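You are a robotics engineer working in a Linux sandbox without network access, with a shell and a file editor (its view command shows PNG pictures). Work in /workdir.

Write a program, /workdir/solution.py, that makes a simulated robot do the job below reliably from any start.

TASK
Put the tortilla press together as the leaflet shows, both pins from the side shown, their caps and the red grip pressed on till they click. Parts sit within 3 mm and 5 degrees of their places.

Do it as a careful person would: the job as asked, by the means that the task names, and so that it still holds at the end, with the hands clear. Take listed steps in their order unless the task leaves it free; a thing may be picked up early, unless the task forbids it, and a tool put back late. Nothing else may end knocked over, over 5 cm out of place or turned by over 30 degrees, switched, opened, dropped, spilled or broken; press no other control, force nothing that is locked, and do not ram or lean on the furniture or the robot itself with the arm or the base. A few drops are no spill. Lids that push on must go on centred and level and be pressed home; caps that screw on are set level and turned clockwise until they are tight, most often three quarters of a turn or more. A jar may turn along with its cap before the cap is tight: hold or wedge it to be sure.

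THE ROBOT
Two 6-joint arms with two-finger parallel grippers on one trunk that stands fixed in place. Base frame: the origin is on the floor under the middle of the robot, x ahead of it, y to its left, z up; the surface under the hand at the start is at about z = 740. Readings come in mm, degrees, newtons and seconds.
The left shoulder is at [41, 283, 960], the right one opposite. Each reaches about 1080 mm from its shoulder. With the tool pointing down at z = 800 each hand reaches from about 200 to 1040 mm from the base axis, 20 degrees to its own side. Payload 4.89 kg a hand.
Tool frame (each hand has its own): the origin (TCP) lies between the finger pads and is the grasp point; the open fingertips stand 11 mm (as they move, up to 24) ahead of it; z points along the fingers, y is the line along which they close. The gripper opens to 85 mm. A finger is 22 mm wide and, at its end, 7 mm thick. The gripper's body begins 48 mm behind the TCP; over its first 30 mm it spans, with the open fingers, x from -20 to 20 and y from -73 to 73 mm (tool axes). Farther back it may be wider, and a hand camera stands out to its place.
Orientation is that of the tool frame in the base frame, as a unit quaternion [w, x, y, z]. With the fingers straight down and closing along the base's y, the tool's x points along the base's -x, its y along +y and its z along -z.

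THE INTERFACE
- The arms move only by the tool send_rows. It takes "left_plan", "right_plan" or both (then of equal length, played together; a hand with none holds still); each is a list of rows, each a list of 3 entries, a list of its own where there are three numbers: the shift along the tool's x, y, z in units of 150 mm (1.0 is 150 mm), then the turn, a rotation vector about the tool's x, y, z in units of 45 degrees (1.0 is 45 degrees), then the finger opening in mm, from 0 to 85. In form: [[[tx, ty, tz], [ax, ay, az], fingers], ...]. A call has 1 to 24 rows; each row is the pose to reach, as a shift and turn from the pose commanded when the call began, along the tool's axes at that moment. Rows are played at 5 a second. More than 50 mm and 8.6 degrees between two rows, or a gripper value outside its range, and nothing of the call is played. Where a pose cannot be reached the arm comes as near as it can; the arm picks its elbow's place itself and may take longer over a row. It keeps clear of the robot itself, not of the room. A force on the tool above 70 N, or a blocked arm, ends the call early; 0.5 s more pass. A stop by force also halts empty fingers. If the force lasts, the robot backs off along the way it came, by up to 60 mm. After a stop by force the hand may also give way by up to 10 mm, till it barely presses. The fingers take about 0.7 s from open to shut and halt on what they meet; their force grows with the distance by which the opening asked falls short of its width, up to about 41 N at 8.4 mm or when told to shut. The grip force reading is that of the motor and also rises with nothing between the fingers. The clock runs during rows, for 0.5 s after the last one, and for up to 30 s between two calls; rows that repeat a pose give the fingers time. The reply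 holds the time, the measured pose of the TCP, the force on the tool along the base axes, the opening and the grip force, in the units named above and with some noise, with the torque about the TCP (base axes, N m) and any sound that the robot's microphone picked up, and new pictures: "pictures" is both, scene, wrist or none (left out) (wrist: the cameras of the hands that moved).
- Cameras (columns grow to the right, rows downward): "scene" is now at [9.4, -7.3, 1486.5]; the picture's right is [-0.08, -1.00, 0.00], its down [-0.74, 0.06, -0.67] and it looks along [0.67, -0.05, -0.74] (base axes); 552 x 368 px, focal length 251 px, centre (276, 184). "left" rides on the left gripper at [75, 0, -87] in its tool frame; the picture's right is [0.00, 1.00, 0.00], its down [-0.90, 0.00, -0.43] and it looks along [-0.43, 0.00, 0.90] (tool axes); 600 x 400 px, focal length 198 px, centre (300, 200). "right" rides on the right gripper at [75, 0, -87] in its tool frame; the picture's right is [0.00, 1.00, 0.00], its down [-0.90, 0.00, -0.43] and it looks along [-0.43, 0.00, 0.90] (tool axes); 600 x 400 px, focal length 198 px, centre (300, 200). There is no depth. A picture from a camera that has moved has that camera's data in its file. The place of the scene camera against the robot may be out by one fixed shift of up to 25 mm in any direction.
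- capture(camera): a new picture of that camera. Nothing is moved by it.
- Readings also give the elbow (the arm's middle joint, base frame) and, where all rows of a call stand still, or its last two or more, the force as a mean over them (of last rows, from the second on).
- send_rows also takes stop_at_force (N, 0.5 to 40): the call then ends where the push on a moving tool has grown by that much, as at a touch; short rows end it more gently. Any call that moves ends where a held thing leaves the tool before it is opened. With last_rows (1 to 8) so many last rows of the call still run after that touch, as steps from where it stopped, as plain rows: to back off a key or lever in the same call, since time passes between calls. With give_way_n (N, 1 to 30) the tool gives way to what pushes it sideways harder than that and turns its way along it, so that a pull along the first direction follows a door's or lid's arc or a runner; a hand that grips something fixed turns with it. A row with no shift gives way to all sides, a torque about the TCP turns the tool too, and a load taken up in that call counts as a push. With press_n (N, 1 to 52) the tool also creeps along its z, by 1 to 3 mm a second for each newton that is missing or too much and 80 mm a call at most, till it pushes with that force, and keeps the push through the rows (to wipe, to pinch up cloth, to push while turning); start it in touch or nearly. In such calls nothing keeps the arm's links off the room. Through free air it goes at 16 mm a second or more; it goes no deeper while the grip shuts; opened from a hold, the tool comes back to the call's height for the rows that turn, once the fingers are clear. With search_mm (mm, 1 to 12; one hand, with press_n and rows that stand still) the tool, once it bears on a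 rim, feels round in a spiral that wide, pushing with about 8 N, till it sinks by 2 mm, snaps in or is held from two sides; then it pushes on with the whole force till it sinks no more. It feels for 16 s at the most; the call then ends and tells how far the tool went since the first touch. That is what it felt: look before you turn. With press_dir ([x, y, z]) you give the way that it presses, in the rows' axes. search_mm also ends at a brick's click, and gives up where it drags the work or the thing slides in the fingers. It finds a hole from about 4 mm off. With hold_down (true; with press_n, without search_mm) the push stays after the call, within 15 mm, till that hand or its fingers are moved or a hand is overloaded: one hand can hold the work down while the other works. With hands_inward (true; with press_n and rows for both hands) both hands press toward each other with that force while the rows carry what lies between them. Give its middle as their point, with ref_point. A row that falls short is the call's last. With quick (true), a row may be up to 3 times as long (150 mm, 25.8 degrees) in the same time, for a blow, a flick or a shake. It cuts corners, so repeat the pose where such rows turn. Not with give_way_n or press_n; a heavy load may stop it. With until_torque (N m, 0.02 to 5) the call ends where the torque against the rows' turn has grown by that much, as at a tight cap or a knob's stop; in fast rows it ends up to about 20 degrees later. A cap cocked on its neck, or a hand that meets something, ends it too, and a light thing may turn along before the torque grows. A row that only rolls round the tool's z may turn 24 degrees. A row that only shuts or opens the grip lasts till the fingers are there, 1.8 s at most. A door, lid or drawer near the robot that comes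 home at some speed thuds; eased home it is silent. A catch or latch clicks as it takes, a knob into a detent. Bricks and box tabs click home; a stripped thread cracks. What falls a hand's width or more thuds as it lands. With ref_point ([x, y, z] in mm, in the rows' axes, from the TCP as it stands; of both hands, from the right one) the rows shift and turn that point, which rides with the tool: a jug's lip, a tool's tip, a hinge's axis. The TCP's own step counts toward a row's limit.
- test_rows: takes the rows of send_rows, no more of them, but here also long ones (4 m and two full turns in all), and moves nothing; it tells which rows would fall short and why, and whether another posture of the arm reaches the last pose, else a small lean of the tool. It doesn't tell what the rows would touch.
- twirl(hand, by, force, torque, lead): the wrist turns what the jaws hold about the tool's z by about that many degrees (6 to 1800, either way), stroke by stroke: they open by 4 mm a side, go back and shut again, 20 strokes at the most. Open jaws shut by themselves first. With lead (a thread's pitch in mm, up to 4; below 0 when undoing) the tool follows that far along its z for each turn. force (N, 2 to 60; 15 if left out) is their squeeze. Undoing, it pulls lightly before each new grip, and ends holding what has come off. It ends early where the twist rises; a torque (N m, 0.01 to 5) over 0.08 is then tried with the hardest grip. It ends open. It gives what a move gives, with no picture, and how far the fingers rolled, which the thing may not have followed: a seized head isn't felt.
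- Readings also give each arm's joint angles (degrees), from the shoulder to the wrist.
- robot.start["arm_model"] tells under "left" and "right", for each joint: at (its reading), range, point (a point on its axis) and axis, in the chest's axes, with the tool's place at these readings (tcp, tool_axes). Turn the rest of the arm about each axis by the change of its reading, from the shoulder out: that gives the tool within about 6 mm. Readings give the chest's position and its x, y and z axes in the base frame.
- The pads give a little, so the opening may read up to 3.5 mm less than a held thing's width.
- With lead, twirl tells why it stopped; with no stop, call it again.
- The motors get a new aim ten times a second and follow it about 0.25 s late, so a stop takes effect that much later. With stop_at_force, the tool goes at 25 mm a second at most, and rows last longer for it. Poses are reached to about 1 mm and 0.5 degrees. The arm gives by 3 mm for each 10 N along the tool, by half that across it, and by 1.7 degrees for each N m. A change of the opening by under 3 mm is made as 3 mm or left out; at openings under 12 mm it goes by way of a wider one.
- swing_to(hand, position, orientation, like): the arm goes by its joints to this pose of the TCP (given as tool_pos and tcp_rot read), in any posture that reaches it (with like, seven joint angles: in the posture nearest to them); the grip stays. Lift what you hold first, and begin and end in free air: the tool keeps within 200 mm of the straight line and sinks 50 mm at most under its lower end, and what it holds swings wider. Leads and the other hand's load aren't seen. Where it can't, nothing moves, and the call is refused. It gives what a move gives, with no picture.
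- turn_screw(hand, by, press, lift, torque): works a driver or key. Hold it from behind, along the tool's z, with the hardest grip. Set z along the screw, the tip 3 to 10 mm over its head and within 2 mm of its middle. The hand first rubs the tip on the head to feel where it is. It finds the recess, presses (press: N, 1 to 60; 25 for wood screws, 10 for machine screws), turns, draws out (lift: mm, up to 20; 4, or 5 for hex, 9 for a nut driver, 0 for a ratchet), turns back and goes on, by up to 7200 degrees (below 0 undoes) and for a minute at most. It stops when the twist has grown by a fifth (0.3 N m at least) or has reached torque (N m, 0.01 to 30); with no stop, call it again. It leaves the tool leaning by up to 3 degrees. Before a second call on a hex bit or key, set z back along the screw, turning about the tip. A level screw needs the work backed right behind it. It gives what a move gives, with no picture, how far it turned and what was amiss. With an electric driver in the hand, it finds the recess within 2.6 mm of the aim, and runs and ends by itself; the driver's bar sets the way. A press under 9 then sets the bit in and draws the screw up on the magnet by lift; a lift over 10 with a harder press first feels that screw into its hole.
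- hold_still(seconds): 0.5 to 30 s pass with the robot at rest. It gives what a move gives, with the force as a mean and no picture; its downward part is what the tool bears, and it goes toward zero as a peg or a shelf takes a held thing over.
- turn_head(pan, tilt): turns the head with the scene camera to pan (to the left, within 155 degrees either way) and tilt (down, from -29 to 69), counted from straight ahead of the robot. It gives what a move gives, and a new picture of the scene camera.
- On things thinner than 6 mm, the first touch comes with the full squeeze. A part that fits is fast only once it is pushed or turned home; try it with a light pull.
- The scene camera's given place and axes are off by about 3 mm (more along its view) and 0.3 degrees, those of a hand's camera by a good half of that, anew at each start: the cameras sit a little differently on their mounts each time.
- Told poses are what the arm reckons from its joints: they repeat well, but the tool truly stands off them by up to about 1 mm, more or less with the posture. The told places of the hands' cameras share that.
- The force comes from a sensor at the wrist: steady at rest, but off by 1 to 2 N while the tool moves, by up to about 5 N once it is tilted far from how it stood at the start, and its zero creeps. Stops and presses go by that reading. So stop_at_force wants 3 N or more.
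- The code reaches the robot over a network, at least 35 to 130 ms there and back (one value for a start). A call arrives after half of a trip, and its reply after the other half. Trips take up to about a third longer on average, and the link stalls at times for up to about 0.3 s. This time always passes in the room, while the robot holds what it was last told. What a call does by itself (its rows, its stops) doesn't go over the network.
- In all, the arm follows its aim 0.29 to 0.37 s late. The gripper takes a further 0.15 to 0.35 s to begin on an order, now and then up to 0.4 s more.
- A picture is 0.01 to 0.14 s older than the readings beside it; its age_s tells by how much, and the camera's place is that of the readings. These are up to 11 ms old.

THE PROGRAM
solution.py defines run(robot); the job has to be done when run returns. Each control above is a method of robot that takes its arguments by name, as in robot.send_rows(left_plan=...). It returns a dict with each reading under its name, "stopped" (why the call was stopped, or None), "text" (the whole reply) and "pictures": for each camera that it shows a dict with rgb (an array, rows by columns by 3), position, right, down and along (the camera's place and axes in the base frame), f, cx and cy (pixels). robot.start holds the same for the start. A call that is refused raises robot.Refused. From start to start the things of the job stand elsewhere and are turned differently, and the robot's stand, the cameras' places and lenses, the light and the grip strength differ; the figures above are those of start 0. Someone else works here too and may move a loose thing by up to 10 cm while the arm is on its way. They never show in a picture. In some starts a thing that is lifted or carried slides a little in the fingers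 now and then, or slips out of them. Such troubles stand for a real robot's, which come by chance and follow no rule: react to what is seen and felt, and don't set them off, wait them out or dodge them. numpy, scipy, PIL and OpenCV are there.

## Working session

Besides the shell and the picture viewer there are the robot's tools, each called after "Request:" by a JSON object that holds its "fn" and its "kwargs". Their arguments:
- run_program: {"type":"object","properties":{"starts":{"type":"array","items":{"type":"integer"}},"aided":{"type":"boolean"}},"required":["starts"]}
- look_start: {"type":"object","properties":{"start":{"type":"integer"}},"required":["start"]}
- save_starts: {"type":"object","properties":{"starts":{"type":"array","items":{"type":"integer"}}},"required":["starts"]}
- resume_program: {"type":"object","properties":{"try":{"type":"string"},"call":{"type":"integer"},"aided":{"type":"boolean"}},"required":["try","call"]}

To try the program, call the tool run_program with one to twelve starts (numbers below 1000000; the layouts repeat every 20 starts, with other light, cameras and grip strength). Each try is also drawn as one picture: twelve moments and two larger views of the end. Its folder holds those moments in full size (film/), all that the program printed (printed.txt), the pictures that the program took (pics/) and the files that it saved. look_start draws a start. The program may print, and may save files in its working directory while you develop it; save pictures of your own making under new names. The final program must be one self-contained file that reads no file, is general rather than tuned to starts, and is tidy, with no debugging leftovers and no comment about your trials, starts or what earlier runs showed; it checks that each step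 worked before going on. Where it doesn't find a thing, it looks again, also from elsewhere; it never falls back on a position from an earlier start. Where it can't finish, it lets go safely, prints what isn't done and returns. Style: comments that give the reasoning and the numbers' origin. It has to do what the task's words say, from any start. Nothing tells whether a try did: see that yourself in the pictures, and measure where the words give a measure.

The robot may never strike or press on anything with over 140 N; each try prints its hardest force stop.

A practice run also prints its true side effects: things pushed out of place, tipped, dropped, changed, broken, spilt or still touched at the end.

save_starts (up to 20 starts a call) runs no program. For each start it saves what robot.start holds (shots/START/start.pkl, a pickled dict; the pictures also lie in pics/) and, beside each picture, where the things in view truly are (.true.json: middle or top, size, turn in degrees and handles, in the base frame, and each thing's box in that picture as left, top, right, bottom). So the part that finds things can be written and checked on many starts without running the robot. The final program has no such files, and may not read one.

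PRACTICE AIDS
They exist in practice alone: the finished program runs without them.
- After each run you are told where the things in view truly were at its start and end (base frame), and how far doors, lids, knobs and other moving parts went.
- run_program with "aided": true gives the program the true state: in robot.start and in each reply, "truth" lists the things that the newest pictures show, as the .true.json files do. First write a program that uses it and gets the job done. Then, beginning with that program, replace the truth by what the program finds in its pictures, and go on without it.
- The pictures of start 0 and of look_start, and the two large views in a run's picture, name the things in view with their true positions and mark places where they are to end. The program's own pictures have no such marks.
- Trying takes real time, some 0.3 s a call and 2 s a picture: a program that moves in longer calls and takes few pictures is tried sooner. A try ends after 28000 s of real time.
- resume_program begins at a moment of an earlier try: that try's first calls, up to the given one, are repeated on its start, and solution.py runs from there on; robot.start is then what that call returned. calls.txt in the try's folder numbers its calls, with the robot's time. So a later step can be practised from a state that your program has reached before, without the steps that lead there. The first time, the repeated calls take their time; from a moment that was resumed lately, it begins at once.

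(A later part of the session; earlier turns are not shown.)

```bash
cd /workdir && cat src/c_vision.py src/d_hand.py
```

```text
# ------------------------------------------------------------------ seeing

class Body:
    """A shape at a pose. A fit may move it by about `play` (shifts and turns in its own axes)."""

    def __init__(self, shape, T, play=None):
        self.shape, self.T, self.play = shape, T, play
        self.match = 0      # the share of its outline that the last fit found in the pictures


class View:
    """A picture from the camera pose T, with the bodies (grippers) that stood in it.

    Light and colour cast differ, so colours are judged against the table's in the same picture:
    by the log ratios red/green and blue/green, which shadows leave alone, and by log brightness.
    The limits lie between the values measured on the table (0, 0, 0), on bare metal (0.3, 0.45, 0.3),
    wood (0.75, -0.4, 0.1), brass (0.8, -1.2, 0.1), the grip (2.7, 0.1, -1.3) and black (0.3, 0.5, -2.4).
    """

    def __init__(self, picture, T, hiders=(), play=None):
        self.T, self.hiders, self.play = T, list(hiders), play
        self.f, self.centre = picture["f"], np.array([picture["cx"], picture["cy"]]) - 0.5
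        self.size = np.array(picture["rgb"].shape[1::-1])
        light = (picture["rgb"].astype("f4") / 255) ** 2.2 + 0.002
        red, green, blue = np.log(light).transpose(2, 0, 1)
        greenness = 2 * green - red - blue
        lit = green > np.percentile(green, 35)
        table = lit & (green - red > np.percentile((green - red)[lit], 75) - 0.1) & (greenness > 0.3)
        self.light = light / np.median(light[table] if table.any() else light[lit], 0)
        red, green, blue = np.log(self.light).transpose(2, 0, 1)
        a, b, level = red - green, blue - green, (red + green + blue) / 3
        self.colours = {
            "black": ramp(level, -0.4, -3.0) * ramp(a, 1.6, 1.0),
            "grey": ramp(b, 0.05, 0.35) * ramp(level, -1.9, -1.0) * ramp(a, 1.2, 0.8),
            "brass": ramp(b, -0.45, -1.1) * ramp(a, 2.2, 1.7),
            "red": ramp(a, 1.2, 2.2),
            "any": 1 - ramp(np.hypot(a, b), 0.4, 0.15) * ramp(level, -1.9, -1.1)}

    def pixels(self, points):
        """Where points given in the camera's axes show."""
        return self.centre + self.f * points[..., :2] / np.maximum(points[..., 2:], 1e-3)

    def depth(self, body, pixels):
        """The depth at which each pixel meets a body."""
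        T = inv(body.T) @ self.T
        rays = np.c_[(pixels - self.centre) / self.f, np.ones(len(pixels))]
        return body.shape.hit(T[:3, 3], rays @ T[:3, :3].T)

    def outline(self, body, others):
        """Points (in the body's axes) on the part of its outline that must show, and their outward normals."""
        T, points, normals = inv(self.T) @ body.T, [np.zeros((0, 3))], [np.zeros((0, 2))]
        for piece in body.shape.pieces:
            corners = carry(T, piece)
            if corners[:, 2].min() < 15:
                continue
            ring = ConvexHull(self.pixels(corners)).vertices
            ring = np.r_[ring, ring[0]]
            sides = np.diff(self.pixels(corners[ring]), axis=0)
            ends = np.r_[0, np.cumsum(norm(sides, axis=1))]
            s = np.arange(0.7, ends[-1], max(1.5, ends[-1] / 400))
            side = sides[np.searchsorted(ends, s) - 1]
            points.append(np.stack([np.interp(s, ends, c) for c in piece[ring].T], 1))
            normals.append(side[:, ::-1] * (1, -1) / norm(side, axis=1)[:, None])
        points, normals = np.vstack(points), np.vstack(normals)
        seen = carry(T, points)
        pixels = self.pixels(seen)
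        shows = ((pixels > 4) & (pixels < self.size - 5)).all(1)
        # An edge is lost behind a nearer thing, and in front of one of its own colour.
        for other in [*others, *self.hiders]:
            limit = np.inf if other.shape.colour == body.shape.colour else seen[shows, 2]
            beside = pixels + (0.2 if other is body else -1.5) * normals
            shows[shows] = ((self.depth(other, (pixels + 2 * normals)[shows]) >= limit)
                            & (self.depth(other, beside[shows]) >= (limit if other is body else seen[shows, 2] - 3)))
        return points[shows], normals[shows]

    def edges(self, colour, pixels, normals, reach):
        """How far out along each normal this colour ends (within `reach` pixels), and how clearly (0 to 1)."""
        steps = np.arange(-reach - 2, reach + 2.1, 0.5)
        lines = pixels[:, None] + steps[:, None] * normals[:, None]
        share = sample(self.colours[colour], lines)
        fall = (share[:, :-8] + share[:, 2:-6] - share[:, 6:-2] - share[:, 8:]) / 2
        best = (fall * np.exp(-(steps[4:-4] / reach) ** 2 / 2)).argmax(1)
        offset, clear = steps[4 + best], fall[np.arange(len(best)), best]
        # Blur mixes light, so the true edge lies half way between the light inside and outside. That
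        # is judged along the direction in colour space that shading of either side disturbs least.
        near = np.linspace(-2.5, 2.5, 21)
        light = sample(self.light, pixels[:, None] + (offset[:, None] + near)[..., None] * normals[:, None])
        inner, outer = light[:, :3].mean(1), light[:, -3:].mean(1)
        spread = sum(c[:, :, None] * c[:, None] + 0.01 * (c ** 2).sum(1)[:, None, None] * np.eye(3)
                     for c in (inner, outer)) + 1e-6 * np.eye(3)
        way = np.linalg.solve(spread, (inner - outer)[..., None])
        inside = ((light - outer[:, None]) @ way)[..., 0] / ((inner - outer)[:, None] @ way + 1e-9)[..., 0]
        return offset + 0.25 * (ramp(inside, 0.3, 0.7).sum(1) - len(near) / 2), clear

    def chart(self, colour, xs, ys, z, hiders=()):
        """How far each cell of a level grid has this colour; nan where the cell doesn't show."""
        coarse = np.mgrid[0:self.size[1] + 1:4, 0:self.size[0] + 1:4][::-1].transpose(1, 2, 0)
        hidden = np.any([np.isfinite(self.depth(b, coarse.reshape(-1, 2))) for b in [*self.hiders, *hiders]], 0)
        cells = np.stack(np.meshgrid(xs, ys, [z], indexing="ij"), -1)[:, :, 0]
        pixels = np.clip(self.pixels(carry(inv(self.T), cells)), -9, 9999)
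        shows = ((pixels > 0) & (pixels < self.size - 1)).all(-1)
        shows &= sample(hidden.reshape(coarse.shape[:2]).astype("f4"), pixels / 4) < 0.2
        return np.where(shows, sample(self.colours[colour], pixels), np.nan)

    def search(self, shape, rest, around, radius, hiders=()):
        """Where a shape, lying as in the pose `rest` but for a turn and a shift, may be: [(score, pose)].

        The score is the share of its colour within its outline less that in a band round it. Paper in
        the band counts against it too, which rules out the parts that are printed on the leaflet.
        """
        corners = carry(rest, np.vstack(shape.pieces))
        middle = np.r_[(corners.max(0) + corners.min(0))[:2] / 2, np.median(corners[:, 2])]
        span, eye = norm(corners - middle, axis=1).max(), self.T[:3, 3]
        spot = np.r_[around[:2], middle[2]]
        cell = max(span / 50, 0.8 * norm(spot - eye) / self.f)
        half, band = int(1.2 * span / cell) + 8, np.ones((7, 7))
        grid = cell * np.arange(-int(radius / cell) - half, int(radius / cell) + half + 1)
        own, paper = (np.nan_to_num(self.chart(c, spot[0] + grid, spot[1] + grid, spot[2], hiders), nan=0.5)
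                      for c in (shape.colour, "grey"))
        poses, scores = [], []
        for turn in np.linspace(0, 360, int(np.clip(0.8 * span, 24, 90)), endpoint=False):
            poses.append(pose(spot, turn * Z) @ pose(-middle) @ rest)
            inside = np.zeros((2 * half + 1,) * 2, "u1")
            for piece in shape.pieces:
                rays = carry(poses[-1], piece) - eye
                shadow = (eye + rays * (spot[2] - eye[2]) / np.minimum(rays[:, 2:], -20) - spot)[:, 1::-1]
                cv2.fillConvexPoly(inside, cv2.convexHull(np.int32(np.rint(shadow / cell + half))), 1)
            ring = cv2.dilate(inside, band) - inside
            inside, ring = (np.float32(m / max(m.sum(), 1)) for m in (inside, ring))
            scores.append(cv2.matchTemplate(own, inside - ring, cv2.TM_CCORR))
            if shape.colour != "grey":
                scores[-1] -= cv2.matchTemplate(paper, ring, cv2.TM_CCORR) / 2
        best, turns = np.max(scores, 0), np.argmax(scores, 0)
        peaks = np.argwhere((best > 0.15) & (best == ndimage.maximum_filter(best, int(1.5 * span / cell))))
        found = [(best[i, j], pose((grid[i + half], grid[j + half], 0)) @ poses[turns[i, j]]) for i, j in peaks]
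        return sorted(found, key=lambda f: -f[0])[:4]


def sample(image, pixels):
    return cv2.remap(image, pixels.astype("f4"), None, cv2.INTER_LINEAR)


def fit(bodies, views, reach=8):
    """Move the bodies and views that have play till the outlines lie on the pictures' edges.

    Gauss-Newton steps with a shrinking search along the outline; edges that disagree lose their weight.
    """
    free = [thing for thing in [*bodies, *views] if thing.play is not None]
    slot = {id(thing): slice(6 * i, 6 * i + 6) for i, thing in enumerate(free)}
    expected, shift = [thing.T for thing in free], np.zeros(6 * len(free))
    stiffness = 1 / (np.concatenate([thing.play for thing in free]) + 1e-3) ** 2
    for reach in (reach, reach, 0.6 * reach, 3, 2, 2):
        rows, misses, weights, owners = [np.zeros((0, len(shift)))], [[]], [[]], [[]]
        for view, (number, body) in itertools.product(views, enumerate(bodies)):
            points, normals = view.outline(body, bodies)
            if len(points) == 0:
                continue
            T = inv(view.T) @ body.T
            seen = carry(T, points)
            miss, clear = view.edges(body.shape.colour, view.pixels(seen), normals, reach)
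            # Pixels along the normal for each mm that the point moves in the camera's axes.
            slope = view.f / seen[:, 2:] * np.c_[normals, -(normals * seen[:, :2]).sum(1) / seen[:, 2]]
            row = np.zeros((len(points), len(shift)))
            for thing, lever, pull in ((body, points, slope @ T[:3, :3]), (view, seen, -slope)):
                if thing.play is not None:
                    row[:, slot[id(thing)]] = np.c_[pull, np.radians(np.cross(lever, pull))]
            rows.append(row), misses.append(miss), weights.append(ramp(clear, 0.12, 0.4))
            owners.append(np.full(len(points), number))
        rows, misses, weights, owners = (np.concatenate(c) for c in (rows, misses, weights, owners))
        step = np.zeros(len(shift))
        for scale in (reach, reach / 2, reach / 4, reach / 4):
            w = weights / (1 + ((misses - rows @ step) / scale) ** 2) ** 2
            step = np.linalg.solve((rows.T * w) @ rows + np.diag(stiffness), rows.T @ (w * misses) - stiffness * shift)
        shift += step
        for thing, T, change in zip(free, expected, shift.reshape(-1, 6)):
            thing.T = T @ pose(change[:3], change[3:])
    found = weights / (1 + ((misses - rows @ step) / 0.7) ** 4)
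    for number, body in enumerate(bodies):
        body.match = found[owners == number].sum() / max((owners == number).sum(), 12)


# ------------------------------------------------------------------ moving

class Trouble(Exception):
    """A step did not go as it should; it may be tried again."""


class Hand:
    """One arm with its gripper and its camera."""

    def __init__(self, robot, side):
        self.robot, self.side, self.other = robot, side, None
        self.outward = 1 if side == "left" else -1
        self.read(robot.start)
        self.aim, self.opening = self.T, 85       # what was last asked of it
        self.part = self.held = self.source = None    # what it holds, its pose in the tool, where it lay
        self.clicked = False
        picture, camera = robot.start["pictures"][side], np.eye(4)
        axes = np.transpose([picture[k] for k in ("right", "down", "along")])
        camera[:3] = np.c_[Rotation.from_matrix(axes).as_matrix(), picture["position"]]
        self.mount = inv(self.T) @ camera

    def read(self, reply):
        self.T = pose(reply[self.side + "_tool_pos"])
        self.T[:3, :3] = Rotation.from_quat(np.roll(reply[self.side + "_tcp_rot"], -1)).as_matrix()
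        self.force, self.gap = np.array(reply[self.side + "_ft_force"]), reply[self.side + "_finger_gap"]

    def gripper(self):
        return Body(Shape("black", *pads(self.gap), *linkage(self.gap)), self.T)

    def picture(self):
        return self.robot.capture(camera=self.side)["pictures"][self.side]

    def look(self, play=None):
        return View(self.picture(), self.T @ self.mount, [self.gripper(), self.other.gripper()], play)

    def calibrate(self):
        """Find how the camera sits on its mount (some 2 mm off) from where the open pads show."""
        view = View(self.picture(), self.mount, [Body(Shape("any", *linkage(self.gap)), np.eye(4))],
                    play=(3, 3, 3, 0.15, 0.15, 0.15))
        # The pads' rounded corners show as if they ended at x = 8.5.
        body = Body(Shape("any", *pads(self.gap, near=8.5)), np.eye(4))
        fit([body], [view])
        return body.match, view.T

    def arm(self, T):
        """The arm's compass direction and its stretch for a tool pose (arm_model: the first joint
        stands at x = 60, y = 420 to its side, and the wrist 134 mm inward of the arm's plane)."""
        x, y = carry(T, -242 * Z)[:2] - (60, 420 * self.outward)
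        stretch = np.hypot(x, y)
        return np.degrees(np.arctan2(y, x) + self.outward * np.arcsin(min(134 / stretch, 1))), stretch

    def wrist(self, T):
        """The last joint's turn from the middle of its range of 175 degrees either way."""
        return wrap(heading(T) - 180 - self.arm(T)[0])

    def route(self, goals, step):
        """Poses through the goals, close enough for rows; the wrist never turns through its stop."""
        poses = [self.aim]
        for goal in goals:
            start = poses[-1]
            spin = self.wrist(goal) - self.wrist(start) + self.arm(goal)[0] - self.arm(start)[0]
            lean = twist(inv(pose(turn=spin * Z) @ start) @ goal)[3:]
            shift = goal[:3, 3] - start[:3, 3]
            count = int(max(norm(shift) / step, (abs(spin) + norm(lean)) / 8)) + 1
            for t in np.arange(1, count + 1) / count:
                poses.append(pose(turn=t * spin * Z) @ start @ pose(turn=t * lean))
                poses[-1][:3, 3] = start[:3, 3] + t * shift
        return poses[1:] + poses[-1:]

    def move(self, *goals, step=40, touch=None):
        """Go through the goals. With `touch` (N) go slowly, and stop where the force grows by that much."""
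        stopped = play({self: self.route(goals, 8 if touch else step)}, touch)
        if not stopped:
            miss = twist(inv(self.aim) @ self.T)
            if norm(miss[:3]) > 6 or norm(miss[3:]) > 4:
                raise Trouble(f"the {self.side} hand did not get where it should")
            # After a stop the commanded pose is known only roughly; each reading at rest narrows it down.
            self.aim = self.aim @ pose(0.4 * miss[:3], 0.4 * miss[3:])
        return stopped

    def travel(self, goal, height, opening=None):
        """Up to this height at least, across, and down to the goal."""
        self.opening = self.opening if opening is None else opening
        height = max(height, goal[2, 3])
        self.move(raised(self.aim, max(height - self.aim[2, 3], 0)), raised(goal, height - goal[2, 3]), goal)

    def grip(self, opening):
        self.opening, self.part = opening, None
        play({self: [self.aim] * 4})


def play(paths, touch=None):
    """Send the hands along their poses together. Tells whether a touch ended it."""
    length = max(map(len, paths.values()))
    paths = {hand: path + path[-1:] * (length - len(path)) for hand, path in paths.items()}
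    first = next(iter(paths))
    for begin in range(0, length, 24):
        request = {"stop_at_force": touch} if touch else {}
        for hand, path in paths.items():
            twists = [twist(inv(hand.aim) @ T) for T in path[begin:begin + 24]]
            request[hand.side + "_plan"] = [[list(t[:3] / 150), list(t[3:] / 45), hand.opening] for t in twists]
        reply = first.robot.send_rows(**request)
        for hand in (first, first.other):
            hand.read(reply)
            hand.clicked |= any(line.startswith("heard") and ("snap" in line or "click" in line)
                                for line in reply["text"].splitlines())
        for hand, path in paths.items():
            hand.aim = hand.T if reply["stopped"] else path[:begin + 24][-1]
        for hand in (first, first.other):
            if hand.part and hand.gap < hand.part.widths[0] - 2:
                name, hand.part = hand.part.name, None
                raise Trouble(f"the {name} slipped out of the fingers")
        if reply["stopped"]:
            if touch and "as much as was asked" in reply["stopped"]:
                return True
            raise Trouble(reply["stopped"])
    return False
```

```bash
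cd /workdir && cat src/e_job.py
```

```text
# ------------------------------------------------------------------ the job

class Part:
    """A loose part: the hand that takes it, the tool's poses on it (in the part's frame), the least and
    greatest finger gap on it, and its poses at rest (over the table, but for a turn about the vertical)."""

    def __init__(self, name, shape, side, grasps, widths, rests):
        self.name, self.shape, self.side = name, shape, side
        self.grasps, self.widths, self.rests = grasps, widths, rests
        self.middle = (np.vstack(shape.pieces).min(0) + np.vstack(shape.pieces).max(0)) / 2
        self.six_sided = widths[0] != widths[1]


# With the TCP 18 mm over a part's axis the fingertips end 6 mm under it, clear of what it lies on.
# The pin is held well back on its head, so that the fingers don't meet the fork before it is home.
THE_BASE = Part("base", BASE, "left", [], (44, 44), [pose()])
THE_PLATE = Part("plate", PLATE, "left", [upright((0, 0, 31), 270), upright((0, 0, 31), 90)], (12, 12), [pose()])
THE_LEVER = Part("lever", LEVER, "right", [upright((0, -87, 18), 270)], (16, 16), [pose(22 * Z), pose(10 * Z, X)])
THE_PIN = Part("pin", PIN, "right", [upright((12, 0, 18), 180)], (16, 18.5), [pose(15 * Z), pose(8 * Z, -5 * Y)])
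THE_CAP = Part("cap", CAP, "left", [upright((5, 0, 17.5), 0)], (16, 18.5), [pose(8 * Z)])
THE_GRIP = Part("grip", GRIP, "right", [upright((5, 0, 18), 0)], (23, 26.6), [pose(11.5 * Z)])

CRUISE = 115        # TCP over the table on the way: what it holds then clears the tall fork (68 mm)


def level(T):
    """A frame rolled about its x axis till its y axis is level: round parts fit in any roll."""
    return T @ pose(turn=-np.degrees(np.arctan2(T[2, 1], T[2, 2])) * X)


def pusher(T, lean):
    """The tool that pushes with its shut fingertips on the origin of T, along T's -x.

    It leans back, out of the other hand's way; its camera is then on top and looks along the push.
    """
    return T @ pose(turn=lean * Y) @ upright((0, 0, 0), 180) @ pose((-9.5, 0, -22.5))


class Job:
    def __init__(self, robot):
        self.left, self.right = Hand(robot, "left"), Hand(robot, "right")
        self.left.other, self.right.other = self.right, self.left
        self.hands = {"left": self.left, "right": self.right}
        self.table = 740.0      # as told; the first fit of the base refines it
        self.base = None        # the base's pose as last seen
        self.mounted = {}       # by name: (part, its seat in the base's frame)
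        self.overview = []
        self.surveys = 0

    # ---- looking

    def travel(self, hand, goal, opening=None):
        hand.travel(goal, self.table + CRUISE, opening)

    def park(self, hand):
        self.travel(hand, upright((480, 340 * hand.outward, self.table + 200)))

    def calibrate(self):
        """Calibrate each camera, with the pads in front of bare table."""
        for hand in self.hands.values():
            results = []
            for x, y, side in ((380, 200, 180), (380, 330, 180), (420, 250, 180 + 90 * hand.outward)):
                self.travel(hand, upright((x, y * hand.outward, self.table + 130), side), 85)
                results.append(hand.calibrate())
                if results[-1][0] > 0.8:
                    break
            match, mount = max(results, key=lambda r: r[0])
            if match < 0.5:
                raise Trouble(f"the {hand.side} camera does not show its fingers")
            hand.mount = mount

    def survey(self):
        """Picture the whole table from above the leaflet's top, each time from other places."""
        x, y = ((0, 0), (-70, 90), (-120, -70))[self.surveys % 3]
        self.surveys += 1
        self.overview = []
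        for ahead in (490, 760):
            for hand in self.hands.values():
                self.travel(hand, upright((ahead + x, (210 + y) * hand.outward, self.table + 290)), 85)
            self.overview += [hand.look() for hand in self.hands.values()]

    def press(self, slack=1.5):
        """The base and what is on it, by name, each with the play that it has."""
        if self.base is None:
            return {}
        bodies = {"base": Body(BASE, self.base, (slack, slack, 1, 0.1, 0.1, slack / 2))}
        for name, (part, seat) in self.mounted.items():
            play = (3, 1.5, 1, 15, 1.5, 2) if part.six_sided else (2, 2, 1, 0.3, 0.3, 2)
            bodies[name] = Body(part.shape, self.base @ seat, play)
        return bodies

    def refine(self, part, guess, views, turns):
        """The best fit of a part near a guess, out of its ways of resting and these turns about its middle."""
        others = [Body(b.shape, b.T) for b in self.press().values()] if part is not THE_BASE else []
        middle, bodies = carry(guess, part.middle), []
        for rest, turn in itertools.product(part.rests, turns):
            T = pose(self.table * Z, (heading(guess) + turn) * Z) @ rest
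            # Along the line of sight the outline stays where it is.
            ray, shift = middle - views[-1].T[:3, 3], middle - carry(T, part.middle)
            bodies.append(Body(part.shape, pose(shift - ray * shift[2] / ray[2]) @ T, (8, 8, 1.5, 0.5, 0.5, 15)))
            fit([bodies[-1], *others], views, 6)
        return max(bodies, key=lambda b: b.match)

    def recognise(self, part, view, around, radius):
        """The likeliest pose of a part in a view, with its merit (search score and match, up to 2)."""
        found = [(0, None)]
        hiders = self.press().values() if part is not THE_BASE else ()
        turns = range(0, 360, 45) if part is THE_CAP else (0, 180) if part in (THE_BASE, THE_GRIP) else (0,)
        for score, T in view.search(part.shape, raised(part.rests[0], self.table), around, radius, hiders):
            if score > 0.3 and self.hands[part.side].arm(upright(carry(T, part.middle)))[1] < 1100:
                body = self.refine(part, T, [view], turns)
                found.append((score + body.match, body.T))
        return max(found, key=lambda f: f[0])

    def spot(self, part):
        """Roughly where a part lies, by the overview."""
        merit, T = max((self.recognise(part, view, view.T[:3, 3] + 130 * X, 330) for view in self.overview),
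                       key=lambda f: f[0])
        if merit < 0.9:
            raise Trouble(f"no {part.name} is in sight")
        return T

    def inspect(self, hand):
        """Look down on both forks and fit the whole press."""
        self.park(hand.other)
        views = []
        for y in (15, 135):
            self.travel(hand, self.base @ upright((0, y, CRUISE + 10), 270), 85)
            views.append(hand.look((0.3, 0.3, 0.3, 0.05, 0.05, 0.05)))
        bodies = self.press(slack=8)
        fit(list(bodies.values()), views, 14)
        if bodies["base"].match < 0.4:
            raise Trouble("the base is not where it was")
        self.base = bodies["base"].T
        return bodies

    def faults(self, bodies, name):
        """By how much the ends of a mounted part are off their places, along the base's axes."""
        part, seat = self.mounted[name]
        corners = np.vstack(part.shape.pieces)
        along = X if part.six_sided else Y
        ends = [(corners @ along).min() * along, (corners @ along).max() * along]
        return carry(inv(self.base) @ bodies[name].T, ends) - carry(seat, ends)

    # ---- the base

    def find_base(self):
        T = self.spot(THE_BASE)
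        views = [view for view in self.overview if abs(view.T[1, 3] - T[1, 3]) < 450]
        bodies = [Body(BASE, T @ pose(turn=turn * Z), (10, 10, 5, 0.1, 0.1, 10)) for turn in (0, 180)]
        for body in bodies:
            fit([body], views, 5)
        self.base = max(bodies, key=lambda b: b.match).T
        self.table = self.base[2, 3]

    def clearance(self):
        """A function that tells how far points on the table lie from all things but the base."""
        xs, ys = np.arange(200, 1000, 4.), np.arange(-400, 400, 4.)
        shadow = Body(Shape("black", turned(Z, (0, 95), (23, 95)), box(-34, 34, -126, 128, 0, 70)), self.base)
        charts = [view.chart("any", xs, ys, self.table, [shadow]) for view in self.overview]
        taken = np.fmin.reduce(charts)
        local = carry(inv(self.base), np.stack(np.meshgrid(xs, ys, [self.table], indexing="ij"), -1)[:, :, 0])
        taken = np.where(np.isnan(taken), norm(local, axis=-1) > 200, taken > 0.6)
        distance = 4 * ndimage.distance_transform_edt(~ndimage.binary_opening(taken, np.ones((2, 2))))
        return lambda p: ndimage.map_coordinates(distance, [(p[..., 0] - xs[0]) / 4, (p[..., 1] - ys[0]) / 4], order=1)

    def plan_drag(self):
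        """Where to put the base: a straight slide and a turn on the spot that keep it best clear of all."""
        clear = self.clearance()
        # Circles that cover the base with the fingers on a fork, and the hands' lanes to the low fork.
        body = np.array([[0, 0, 0, 83], [0, -95, 0, 36], [0, 97, 0, 36]])
        lanes = np.array([[x, -99, 0, 20] for x in (-100, -60, 60, 100, 125)])
        room = lambda T, circles: (clear(carry(T, circles[:, :3])) - circles[:, 3]).min()
        turn = wrap(-90 - heading(self.base))
        plans = []
        for x, y in itertools.product(range(460, 641, 15), range(-75, 76, 15)):
            shift = np.r_[(x, y) - self.base[:2, 3], 0]
            slide = min(room(pose(t * shift) @ self.base, body) + 20 * (1 - t) for t in np.linspace(0.15, 1, 10))
            spin = min(room(pose(shift) @ self.base @ pose(turn=t * turn * Z), body) for t in np.linspace(0, 1, 13))
            work = room(pose((x, y, self.table), -90 * Z), np.vstack([body, lanes]))
            plans.append((min(slide, spin, work, 30) + min(work, 60) / 5 - np.hypot(x - 540, y) / 30, shift))
        return max(plans, key=lambda p: p[0])[1], turn

    def place_base(self):
        """Slide the base (2 kg, nothing to lift it by) in front of the robot, with the tall fork away from it.

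        There the right hand reaches the pins' side of both forks, and the left hand the caps' side.
        """
        self.find_base()
        shift, turn = self.plan_drag()
        hole = min((LOW, TALL), key=lambda h: carry(self.base, h)[0])
        ways = []
        for hand, side, way in itertools.product(self.hands.values(), (90, 270), (turn, turn - 360 * np.sign(turn))):
            grasp = upright(hole, side)
            path = [self.base @ grasp] + [pose(shift) @ self.base @ pose(turn=t * way * Z) @ grasp
                                          for t in np.linspace(0, 1, int(abs(way) / 4) + 2)]
            wrist = np.abs(np.unwrap([hand.wrist(T) for T in path], period=360)).max()
            stretch = max(hand.arm(T)[1] for T in path)
            ways.append((100 * (max(wrist - 168, 0) + max(stretch - 880, 0)) + abs(way) + wrist / 3, hand, grasp, path))
        _, hand, grasp, path = min(ways, key=lambda w: w[0])
        self.park(hand.other)
        self.travel(hand, raised(path[0], self.table + CRUISE + 15 - path[0][2, 3]), 85)
        body = self.refine(THE_BASE, self.base, [hand.look()], (0, 180))
        if body.match < 0.4 or norm(twist(inv(self.base) @ body.T)) > 12:
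            raise Trouble("the base is not where it was")
        path = [T @ inv(path[0]) @ body.T @ grasp for T in path]
        hand.opening = 66
        hand.move(raised(path[0], 45))
        if hand.move(path[0], touch=6):
            raise Trouble("the fingers met something at the base's fork")
        hand.grip(0)
        if abs(hand.gap - 44) > 4:
            raise Trouble("the fingers missed the base's fork")
        hand.move(*path[1:], step=12)
        hand.grip(66)
        self.base = pose((*(hand.T @ inv(grasp))[:2, 3], self.table), heading(hand.T @ inv(grasp)) * Z)
        self.inspect(self.left)
        if abs(wrap(heading(self.base) + 90)) > 15:
            raise Trouble("the base did not follow the hand")

    # ---- taking and laying down

    def grasp_on(self, hand, part, T):
        """The part's grasp that suits the wrist, and the tool's pose for it."""
        grasp = min(part.grasps, key=lambda g: abs(hand.wrist(T @ g)) > 165)
        wrist = hand.wrist(T @ grasp)
        # Short of the wrist's stop the closing fingers turn the part the rest of the way.
        return grasp, T @ grasp @ pose(turn=(wrist - np.clip(wrist, -171, 171)) * Z)

    def take(self, part, T=None):
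        """Find a part, look at it closely and pick it up."""
        hand = self.hands[part.side]
        self.park(hand.other)
        opening = part.widths[1] + 16
        views = []
        if T is None:
            around = carry(self.spot(part), part.middle)
            self.travel(hand, upright((around[0], around[1], self.table + 150)), 85)
            views.append(hand.look())
            merit, T = self.recognise(part, views[0], around, 110)
            if merit < 0.9:
                raise Trouble(f"the {part.name} is not where it was")
            for _ in range(3):
                tool = self.grasp_on(hand, part, T)[1]
                self.travel(hand, raised(tool, 45), 60)
                views.append(hand.look((0.3, 0.3, 0.3, 0.05, 0.05, 0.05)))
                turns = range(0, 360, 90) if part is THE_CAP else (0, 180) if part is THE_GRIP else (0,)
                body = self.refine(part, T, views, turns)
                change, T = twist(inv(T) @ body.T), body.T
                if body.match < 0.35:
                    raise Trouble(f"the {part.name} is not where it was")
                if norm(change[:3]) < 8 and norm(change[3:]) < 20:
                    break
        grasp, tool = self.grasp_on(hand, part, T)
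        hand.opening = opening
        hand.move(raised(tool, 28))
        if hand.move(tool, touch=5) and hand.T[2, 3] - tool[2, 3] > 2.5:
            raise Trouble(f"the fingers met something at the {part.name}")
        hand.grip(0)
        if not part.widths[0] - 1.5 < hand.gap < part.widths[1] + 1.5:
            raise Trouble(f"the fingers missed the {part.name}")
        hand.part, hand.held, hand.source = part, inv(grasp), T
        return hand

    def let_go(self, hand):
        hand.grip(min(hand.gap + 12, 85))
        hand.move(raised(hand.aim, 30), step=15)

    def recover(self):
        """Lay what is held back where it came from, open the fingers and lift the hands."""
        for hand in self.hands.values():
            if hand.part:
                tool = hand.source @ inv(hand.held)
                self.travel(hand, raised(tool, 25))
                hand.move(raised(tool, -8), touch=4)
            if hand.opening == 0 and hand.gap > 5:
                self.let_go(hand)
            self.park(hand)

    # ---- putting together

    def sight(self, hand, watched):
        """Measure how the part lies in the fingers, and the press beside it in the same pictures.

        The hand's own camera looks down on both; the other one, if it watches, adds the heights.
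        """
        part = hand.part
        views = [hand.look()] + ([hand.other.look((1.5, 1.5, 1.5, 0.15, 0.15, 0.15))] if watched else [])
        bodies = self.press()
        # A six-sided part is taken across its corners; a smaller gap tells that it has rolled onto its flats.
        roll = pose(turn=30 * X * (part.six_sided and hand.gap < np.mean(part.widths)))
        axes = np.abs(hand.held[:3, :3].T)
        play = np.r_[axes @ (4, 0.4, 4), axes @ (8 if part.six_sided else 0.5, 5, 0.8)]
        fixed = [Body(b.shape, b.T) for b in bodies.values()]
        tries = []
        for x, z in ((0, 0), (0, -6), (0, 6), (-7, 0), (7, 0)):
            tries.append(Body(part.shape, hand.T @ pose((x, 0, z)) @ hand.held @ roll, play))
            fit([tries[-1], *fixed], [copy.copy(view) for view in views])
            if tries[-1].match > 0.75:
                break
        held = max(tries, key=lambda b: b.match)
        fit([held, *bodies.values()], views, 5)
        if held.match < 0.3:
            raise Trouble(f"the {part.name} does not lie in the fingers as it should")
        if bodies["base"].match < 0.25:
            raise Trouble("the base is not where it was")
        self.base = bodies["base"].T
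        hand.held = inv(hand.T) @ (level(held.T) if part.six_sided else held.T)
        return bodies, roll

    def lay_in(self, part, seat):
        """Lay the plate or the lever on the press with its eye between a fork's cheeks."""
        T = None
        for _ in range(4):
            hand = self.take(part, T)
            for _ in range(3):
                # 28 mm up, the eye is just over the cheeks.
                self.travel(hand, raised(self.base @ seat @ inv(hand.held), 28))
                self.sight(hand, watched=False)
                tool = self.base @ seat @ inv(hand.held)
                hand.move(raised(tool, 26))
                hand.move(raised(tool, -4), touch=4)
                if hand.T[2, 3] - tool[2, 3] < 5:
                    break
            else:
                raise Trouble(f"the {part.name}'s eye does not enter the fork")
            self.let_go(hand)
            self.mounted[part.name] = part, seat
            bodies = self.inspect(hand)
            faults = np.abs(self.faults(bodies, part.name)).max(0)
            if bodies[part.name].match > 0.3 and (faults < (2, 1.3, 3)).all():
                return
            del self.mounted[part.name]
            T = bodies[part.name].T
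        raise Trouble(f"the {part.name} does not lie right")

    def slide_in(self, hand, onto, seat, way, short, watched=True):
        """Slide the held pin, cap or grip along its axis to its seat, given in the frame of the body `onto`.

        It starts `way` mm out, and has gone in if it is stopped no more than `short` mm from the seat.
        """
        part = hand.part
        target = self.press()[onto].T
        for _ in range(4):
            tool = lambda out: level(target @ seat) @ pose(out * X) @ inv(hand.held)
            if norm(hand.T[:3, 3] - tool(way)[:3, 3]) > 20:
                self.travel(hand, tool(way))
            bodies, roll = self.sight(hand, watched)
            target = level(bodies[onto].T) if onto.startswith("pin") else bodies[onto].T
            watching = hand.other.aim
            if part is THE_PIN:      # the camera would meet the watching hand
                hand.other.move(watching @ pose(-110 * Z))
            hand.move(tool(way - 5))
            hand.move(tool(0), touch=6)
            if (inv(tool(0)) @ hand.T)[:3, 3] @ hand.held[:3, 0] < short:
                return roll
            hand.move(tool(way), step=10)
            hand.other.move(watching)
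        raise Trouble(f"the {part.name} does not go on")

    def squeeze(self, contacts):
        """Push from both sides with the shut fingertips till it clicks. The base would slide at 7 N.

        The arms give by 3 mm for each 10 N, so each step adds 5 N; a push fit takes 45 N at most.
        """
        hands = list(contacts)
        ways = {hand: -T[:3, 0] for hand, T in contacts.items()}
        starts, rest = {hand: hand.aim for hand in hands}, {hand: hand.force for hand in hands}
        for step in np.arange(1.5, 28, 1.5):
            if hands[0].clicked or max((rest[hand] - hand.force) @ ways[hand] for hand in hands) > 54:
                break
            play({hand: [pose(step * ways[hand]) @ starts[hand]] * 2 for hand in hands})
        play({hand: hand.route([pose(-8 * ways[hand]) @ starts[hand]], 4) for hand in hands})

    def pin(self, name, hole):
        seat = pose(hole + 22 * X)
        hand = self.take(THE_PIN)
        self.travel(hand.other, pusher(self.base @ pose(hole - 50 * X, 180 * Z), 50), 0)
        roll = self.slide_in(hand, "base", seat, 55 + 20, 8)
        self.let_go(hand)
        self.mounted[name] = THE_PIN, seat @ roll

    def cap(self, name, pin, hole):
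        seat = pose(hole - 31 * X, 180 * Z)
        hand = self.take(THE_CAP)
        head = self.base @ pose(hole + 39 * X)
        self.travel(hand.other, pusher(head @ pose(15 * X), 50), 0)
        hand.other.move(pusher(head, 50), touch=4)
        hand.clicked = False
        roll = self.slide_in(hand, pin, pose(-53 * X, 180 * Z), 11 + 16, 5)
        self.let_go(hand)
        self.mounted[name] = THE_CAP, seat @ roll
        end = self.base @ seat @ pose(8.5 * X)
        self.travel(hand, pusher(end @ pose(15 * X), 50), 0)
        hand.move(pusher(end, 50), touch=4)
        self.squeeze({hand: end, hand.other: head})

    def grip(self):
        seat = pose(-200 * Y, -90 * Z)
        hand = self.take(THE_GRIP)
        self.travel(hand.other, pusher(self.base @ pose(TALL + (-75, -245, 0), 180 * Z), 50), 0)
        hand.clicked = False
        roll = self.slide_in(hand, "lever", seat, 50 + 15, 25)
        self.let_go(hand)
        self.mounted["grip"] = THE_GRIP, pose(TALL) @ seat @ roll
        post, end = self.base @ pose((0, 115, 48), 90 * Z), self.base @ pose(TALL) @ seat @ pose(35 * X)
        for hand, T, out in ((self.left, post, 12), (self.right, end, 35)):
            self.travel(hand, pusher(T @ pose(out * X), 15), 0)
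            hand.move(pusher(T, 15), touch=4)
        self.squeeze({self.right: end, self.left: post})

    def centre(self, part):
        """The hinges have play, 2.5 degrees either way: closing the fingers on a part sets it straight."""
        hand = self.hands[part.side]
        for _ in range(3):
            bodies = self.inspect(hand)
            if np.abs(self.faults(bodies, part.name)[:, 0]).max() < 2:
                return
            tool = self.base @ self.mounted[part.name][1] @ part.grasps[0]
            self.travel(hand, raised(tool, 30), 40)
            hand.move(tool, touch=5)
            hand.grip(0)
            self.let_go(hand)


def run(robot):
    job = Job(robot)
    steps = [("cameras", job.calibrate), ("survey", job.survey), ("base", job.place_base),
             ("plate", lambda: job.lay_in(THE_PLATE, pose(23 * Z))),
             ("pin 1", lambda: job.pin("pin 1", LOW)), ("cap 1", lambda: job.cap("cap 1", "pin 1", LOW)),
             ("centre plate", lambda: job.centre(THE_PLATE)),
             ("lever", lambda: job.lay_in(THE_LEVER, pose(TALL))),
             ("pin 2", lambda: job.pin("pin 2", TALL)), ("cap 2", lambda: job.cap("cap 2", "pin 2", TALL)),
             ("grip", job.grip), ("centre lever", lambda: job.centre(THE_LEVER))]
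    for name, step in steps:
        for attempt in range(4):
            try:
                print("==", name)
                step()
                break
            except Trouble as trouble:
                print(f"{name}: {trouble}")
                job.recover()
                job.survey()
        else:
            print("not done:", name)
            break
    job.recover()
```

```bash
cd /workdir && cat dev/wrap.py dev/vt.py dev/data.py
```

```text
# ---- development wrapper (not part of the final program)
import pickle, sys, traceback
np.set_printoptions(precision=1, suppress=True, linewidth=200)
_n = [0]; _truth = {}; _clock = [0]
_KEY = {id(BASE): ('press base', [0, 1, 34]), id(PLATE): ('press plate', [0, -13, 13.5]), id(LEVER): ('press lever', [0, -102.5, 0]),
        id(PIN): ('hinge pin', [-19, 0, 0]), id(CAP): ('pin cap', [0, 0, 0]), id(GRIP): ('lever grip', [0, 0, 0])}
class _Robot:
    def __init__(s, r): s.r = r; s.start = r.start; s.Refused = r.Refused
    def capture(s, camera):
        r = s.r.capture(camera=camera); _n[0] += 1
        p = r['pictures'][camera]; p['n'] = _n[0]; p['truth'] = r.get('truth') or []
        cv2.imwrite('v%03d.png' % _n[0], p['rgb'][..., ::-1])
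        return r
    def send_rows(s, **k):
        r = s.r.send_rows(**k); _clock[0] = r['clock']
        extra = [l for l in r['text'].split('\n') if not l.startswith(('left_', 'right_', 'chest', 'head pan', 'clock', 'stopped in row')) and 'joints allow' not in l]
        who = sys._getframe(2).f_code.co_name
        if r['stopped'] or extra or k.get('stop_at_force') or who in ('grip', 'squeeze'):
            print('   %.0fs' % r['clock'], sys._getframe(3).f_code.co_name if who in ('move', 'grip') else who, *['%s %s F %s gap %s' % (h[0], np.array(r[h + '_tool_pos']), np.array(r[h + '_ft_force']), r[h + '_finger_gap']) for h in ('left', 'right') if h + '_plan' in k],
                  'TOUCH' if r['stopped'] and 'as was asked;' in r['stopped'] else (r['stopped'] or ''), extra or '')
        return r
_vinit = View.__init__
def _v(s, picture, *a, **k):
    _vinit(s, picture, *a, **k); s.n = picture.get('n'); s.truth = picture.get('truth', [])
View.__init__ = _v
def _cmp(b, views):
    if id(b.shape) not in _KEY: return ''
    name, c0 = _KEY[id(b.shape)]; c = carry(b.T, c0)
    ts = [t for v in views for t in v.truth if t['name'] == name]
    if not ts: return '%s %.2f at %s' % (name.split()[-1], b.match, c)
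    t = min(ts[::-1], key=lambda t: norm(c - t['centre']))
    return '%s %.2f e %s %.1f t%d' % (name.split()[-1], b.match, c - t['centre'], wrap(heading(b.T) - t['yaw']), t['tilt'])
_fit = fit; _last = [None]; _log = []
def _sh(b): return _KEY[id(b.shape)][0] if id(b.shape) in _KEY else (b.shape.colour, b.shape.pieces)
def fit(bodies, views, reach=8):
    rec = dict(who=[sys._getframe(i).f_code.co_name for i in (1, 2)], reach=reach, bodies=[[_sh(b), b.T, b.play] for b in bodies],
               views=[[v.n, v.T, v.play, [(_sh(h), h.T) for h in v.hiders], v.f] for v in views])
    _fit(bodies, views, reach); _last[0] = (bodies, views)
    rec['after'] = [(b.T, b.match) for b in bodies]; rec['vafter'] = [v.T for v in views]; rec['truth'] = [v.truth for v in views]; _log.append(rec)
    if rec['who'][0] in ('inspect', 'find_base') or rec['who'][0] == 'sight' and reach == 5:
        print('  fit', len(_log) - 1, rec['who'][0], [v.n for v in views], ' | '.join(_cmp(b, views) for b in bodies))
_refine = Job.refine
def _r(s, part, guess, views, turns):
    k = len(_log); b = _refine(s, part, guess, views, turns)
    if sys._getframe(1).f_code.co_name != 'recognise':
        print('  refine', k, [v.n for v in views], _cmp(b, views), np.array([100 * r['after'][0][1] for r in _log[k:]]).astype(int))
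    return b
Job.refine = _r
_rec = Job.recognise
def _rc(s, part, view, around, radius):
    m, T = _rec(s, part, view, around, radius)
    if radius < 200 or m > .7: print('  recognise', view.n, '%.2f' % m, '' if T is None else _cmp(Body(part.shape, T), [view]))
    return m, T
Job.recognise = _rc
_sight = Job.sight
def _s(s, hand, *a, **k):
    r = _sight(s, hand, *a, **k); print('  slid', min((twist(hand.held @ g) for g in hand.part.grasps), key=norm), 'gap', hand.gap); return r
Job.sight = _s
_cal = Hand.calibrate
def _c(s):
    r = _cal(s); print('  mount', s.side, '%.2f' % r[0], r[1][:3, 3]); return r
Hand.calibrate = _c
_faults = Job.faults
def _f(s, b, n):
    r = _faults(s, b, n); print('  faults', n, r.ravel()); return r
Job.faults = _f
_run = run
def run(robot):
    try: _run(_Robot(robot))
    except Exception: traceback.print_exc(file=sys.stdout)
    finally: pickle.dump(_log, open('fits.pkl', 'wb'))
import sys,pickle,json,glob
sys.path.insert(0,'/workdir/dev')
from data import start
for f in('a_geo','b_shapes','c_vision'): exec(compile(open(f'/workdir/src/{f}.py').read(),f,'exec'))
np.set_printoptions(precision=2,suppress=True,linewidth=170)
def told(p):
    T=np.eye(4);T[:3,:3]=Rotation.from_matrix(np.stack([p['right'],p['down'],p['along']],1)).as_matrix();T[:3,3]=p['position'];return T
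def toolpose(r,side):
    q=r[side+'_tcp_rot'];T=pose(r[side+'_tool_pos']);T[:3,:3]=Rotation.from_quat(q[1:]+q[:1]).as_matrix();return T
def draw(view,bodies,crop=None,sc=4,size=None,gam=.5,chan=None):
    im=(np.clip(view.light*[.16,.17,.09]*1.5,0,1)**(gam*.8)*255).astype('u1') if chan is None else np.dstack([(view.colours[chan]*255).astype('u1')]*3)
    pts=[]
    for b in bodies:
        P,N=view.outline(b,bodies)
        if len(P)==0: continue
        uv=view.pixels(carry(inv(view.T)@b.T,P));o,c=view.edges(b.shape.colour,uv,N,2);pts.append((uv,N,o,c))
    if crop is None:
        A=np.vstack([p[0] for p in pts]) if pts else np.array([[0,0],[600,400]]);c=(A.max(0)+A.min(0))/2;h=(A.max(0)-A.min(0)).max()/2+8;crop=(c[0]-h,c[1]-h,c[0]+h,c[1]+h)
    if size: sc=size/(crop[2]-crop[0])
    M=np.array([[sc,0,-crop[0]*sc],[0,sc,-crop[1]*sc]],'f4')
    im=cv2.warpAffine(im,M,(int(round((crop[2]-crop[0])*sc)),int(round((crop[3]-crop[1])*sc))),flags=cv2.INTER_CUBIC)
    for uv,N,o,c in pts:
        for q,oo,cc in zip((uv-crop[:2])*sc,o,c):
            cv2.circle(im,(int(q[0]*8),int(q[1]*8)),9,(0,255,255) if abs(oo)<.7 and cc>.25 else (255,0,255) if cc>.25 else (255,0,0),-1,cv2.LINE_AA,3)
    return im
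def sheet(T,out,cols=4):
    T=list(T)
    while len(T)%cols:T.append(T[0]*0)
    cv2.imwrite(out,np.vstack([np.hstack(T[i:i+cols]) for i in range(0,len(T),cols)])[...,::-1])
import json,numpy as np,pickle
def start(s):
    th={}
    for c in ['scene','left','right']:
        for t in json.load(open(f'/workdir/shots/{s}/pics/000_{c}.true.json'))['things']: th[(t['name'],tuple(t['centre']))]=t
    return pickle.load(open(f'/workdir/shots/{s}/start.pkl','rb')),list(th.values())
```

Request:
{"fn": "run_program", "kwargs": {"starts": [0], "aided": true}}

```text
start 0: the program ran to its end; ended at 533 s after 265 calls; force stops 0; side effects: none; picture: runs/012_start0/film.png
truly, at the start (base frame, mm): press base middle [723.0, -45.0, 774.0], turned -83.0 degrees; press plate middle [723.0, 215.0, 753.0], turned 17.0 degrees; press lever middle [581.0, -316.0, 762.0], turned -19.0 degrees; hinge pin middle [788.0, -256.0, 755.0], turned -99.0 degrees; hinge pin middle [838.0, -263.0, 755.0], turned -99.0 degrees; lever grip middle [785.0, -377.0, 752.0], turned 147.0 degrees; pin cap middle [548.0, 320.0, 748.0], turned 114.0 degrees; pin cap middle [773.0, 411.0, 748.0], turned 65.0 degrees; narrow drying board middle [578.0, -323.0, 747.0], turned -109.0 degrees; pin rest middle [813.0, -259.0, 746.0], turned -99.0 degrees; instruction leaflet middle [961.0, 312.0, 873.0], turned -95.0 degrees
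truly, at the end (base frame, mm): press base middle [545.0, -4.0, 774.0], turned -91.0 degrees; press plate middle [531.0, -3.0, 776.0], turned -91.0 degrees; press lever middle [544.0, -3.0, 797.0], turned -91.0 degrees; hinge pin middle [645.0, -7.0, 797.0], turned -180.0 degrees; hinge pin middle [445.0, -4.0, 772.0], turned -17.0 degrees; lever grip middle [446.0, -2.0, 797.0], turned -89.0 degrees; pin cap middle [445.0, 29.0, 773.0], turned -168.0 degrees; pin cap middle [646.0, 26.0, 797.0], turned -166.0 degrees; narrow drying board middle [579.0, -323.0, 747.0], turned -109.0 degrees; pin rest middle [814.0, -259.0, 746.0], turned -99.0 degrees
 1.41 grip 0.00 e [-1.5 -1.2 -0.8] -1.5 t90
  recognise 55 1.83 grip 0.00 e [-0.7 -0.9 -1.1] -0.9 t90
  recognise 60 1.87 grip 0.00 e [ 0.7 -0.8 -1.7] -0.6 t90
  refine 184 [60, 61] grip 0.99 e [ 0.5 -0.8 -0.9] -0.6 t90 [99 92]
   464s take r [ 781.3 -375.5  769.5] F [ 0.5 -0.1  0.4] gap 42.5  
   466s take r [ 781.3 -375.4  769.7] F [0.3 0.  1.1] gap 25.4  
  fit 191 sight [62, 63] grip 0.82 e [ 0.4  0.1 -0.2] -83.4 t89 | base 0.35 e [ 0.6  0.6 -1.7] -0.2 t0 | plate 0.85 e [ 2.5 -1.2 -0.1] -0.4 t0 | pin 0.72 e [0.1 0.3 0.4] -77.1 t90 | cap 0.00 e [ 0.3 -0.3 -0.5] -107.3 t90 | lever 0.67 e [ 1.4  0.5 -1.1] 0.2 t90 | pin 0.96 e [ 0.7 -0.4  0.4] 88.8 t90 | cap 0.00 e [-0.7 -1.7 -0.2] 89.7 t90
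  slid [ 0.1  0.4 -1.2  0.1  0.8  0.2] gap 25.4
   483s slide_in r [440.7  -2.3 813. ] F [-5.9  0.4  0.5] gap 26.5  
   486s let_go r [440.6  -2.2 813.1] F [-0.1  0.4 -0.2] gap 38.6  
   493s grip l [676.5  -5.3 805.6] F [3.3 0.  0.7] gap 0.0  
   503s grip r [393.5  -0.2 815.6] F [-1.8 -0.5 -0.2] gap 0.0 TOUCH 
   504s squeeze l [676.4  -5.4 805.8] F [ 4.1 -0.7  0.5] gap 0.0 r [393.6  -0.3 815.6] F [-3.8 -0.5  0.1] gap 0.0  
   505s squeeze l [676.3  -5.4 806. ] F [10.6 -2.1  1.2] gap 0.0 r [393.8  -0.6 815.5] F [-9.  -0.2  0.6] gap 0.0  
   506s squeeze l [676.2  -5.3 806. ] F [13.1 -2.9  0.9] gap 0.0 r [394.   -0.6 815.5] F [-12.8   0.1   1.1] gap 0.0  
   507s squeeze l [676.   -5.3 806.1] F [18.1 -3.6  1. ] gap 0.0 r [394.2  -0.7 815.4] F [-16.1   0.    1.4] gap 0.0  
   508s squeeze l [676.   -5.4 806.4] F [21.4 -4.7  0.9] gap 0.0 r [394.7  -0.3 815.6] F [-19.3   0.5   2.6] gap 0.0  
   509s squeeze l [675.9  -5.4 806.4] F [24.2 -2.5  1.2] gap 0.0 r [394.9  -0.6 815.4] F [-24.2   0.5   3.2] gap 0.0  
   510s squeeze l [675.8  -5.4 806.5] F [30.1 -3.8  1.2] gap 0.0 r [395.2  -0.3 815.3] F [-27.6  -0.1   4.2] gap 0.0  
   511s squeeze l [675.7  -5.2 806.6] F [32.4 -4.7  1.5] gap 0.0 r [395.9  -0.6 815.7] F [-28.6   0.4   5.9] gap 0.0  ['heard: snap']
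   513s squeeze l [684.7  -6.1 806. ] F [ 0.3 -0.7  1. ] gap 0.0 r [384.7  -0.1 815.5] F [ 0.4 -0.1 -0.7] gap 0.0  
== centre lever
  fit 192 inspect [64, 65] base 0.66 e [ 0.9  0.2 -0.9] 0.2 t0 | plate 0.97 e [ 0.4 -0.8 -0.1] -0.1 t0 | pin 0.81 e [-0.2 -1.1 -0.3] -73.6 t90 | cap 0.77 e [ 0.   0.1 -1.2] -102.9 t90 | lever 0.65 e [ 0.6  0.4 -2.1] -0.2 t90 | pin 0.94 e [ 1.3 -0.8 -2.3] 88.9 t90 | cap 0.91 e [ 0.8  0.2 -1.2] -104.9 t90 | grip 0.99 e [ 0.1 -0.3 -0.8] -91.8 t90
  faults lever [-1.8  1.1 -1.3 -0.5  1.1 -1.2]
```

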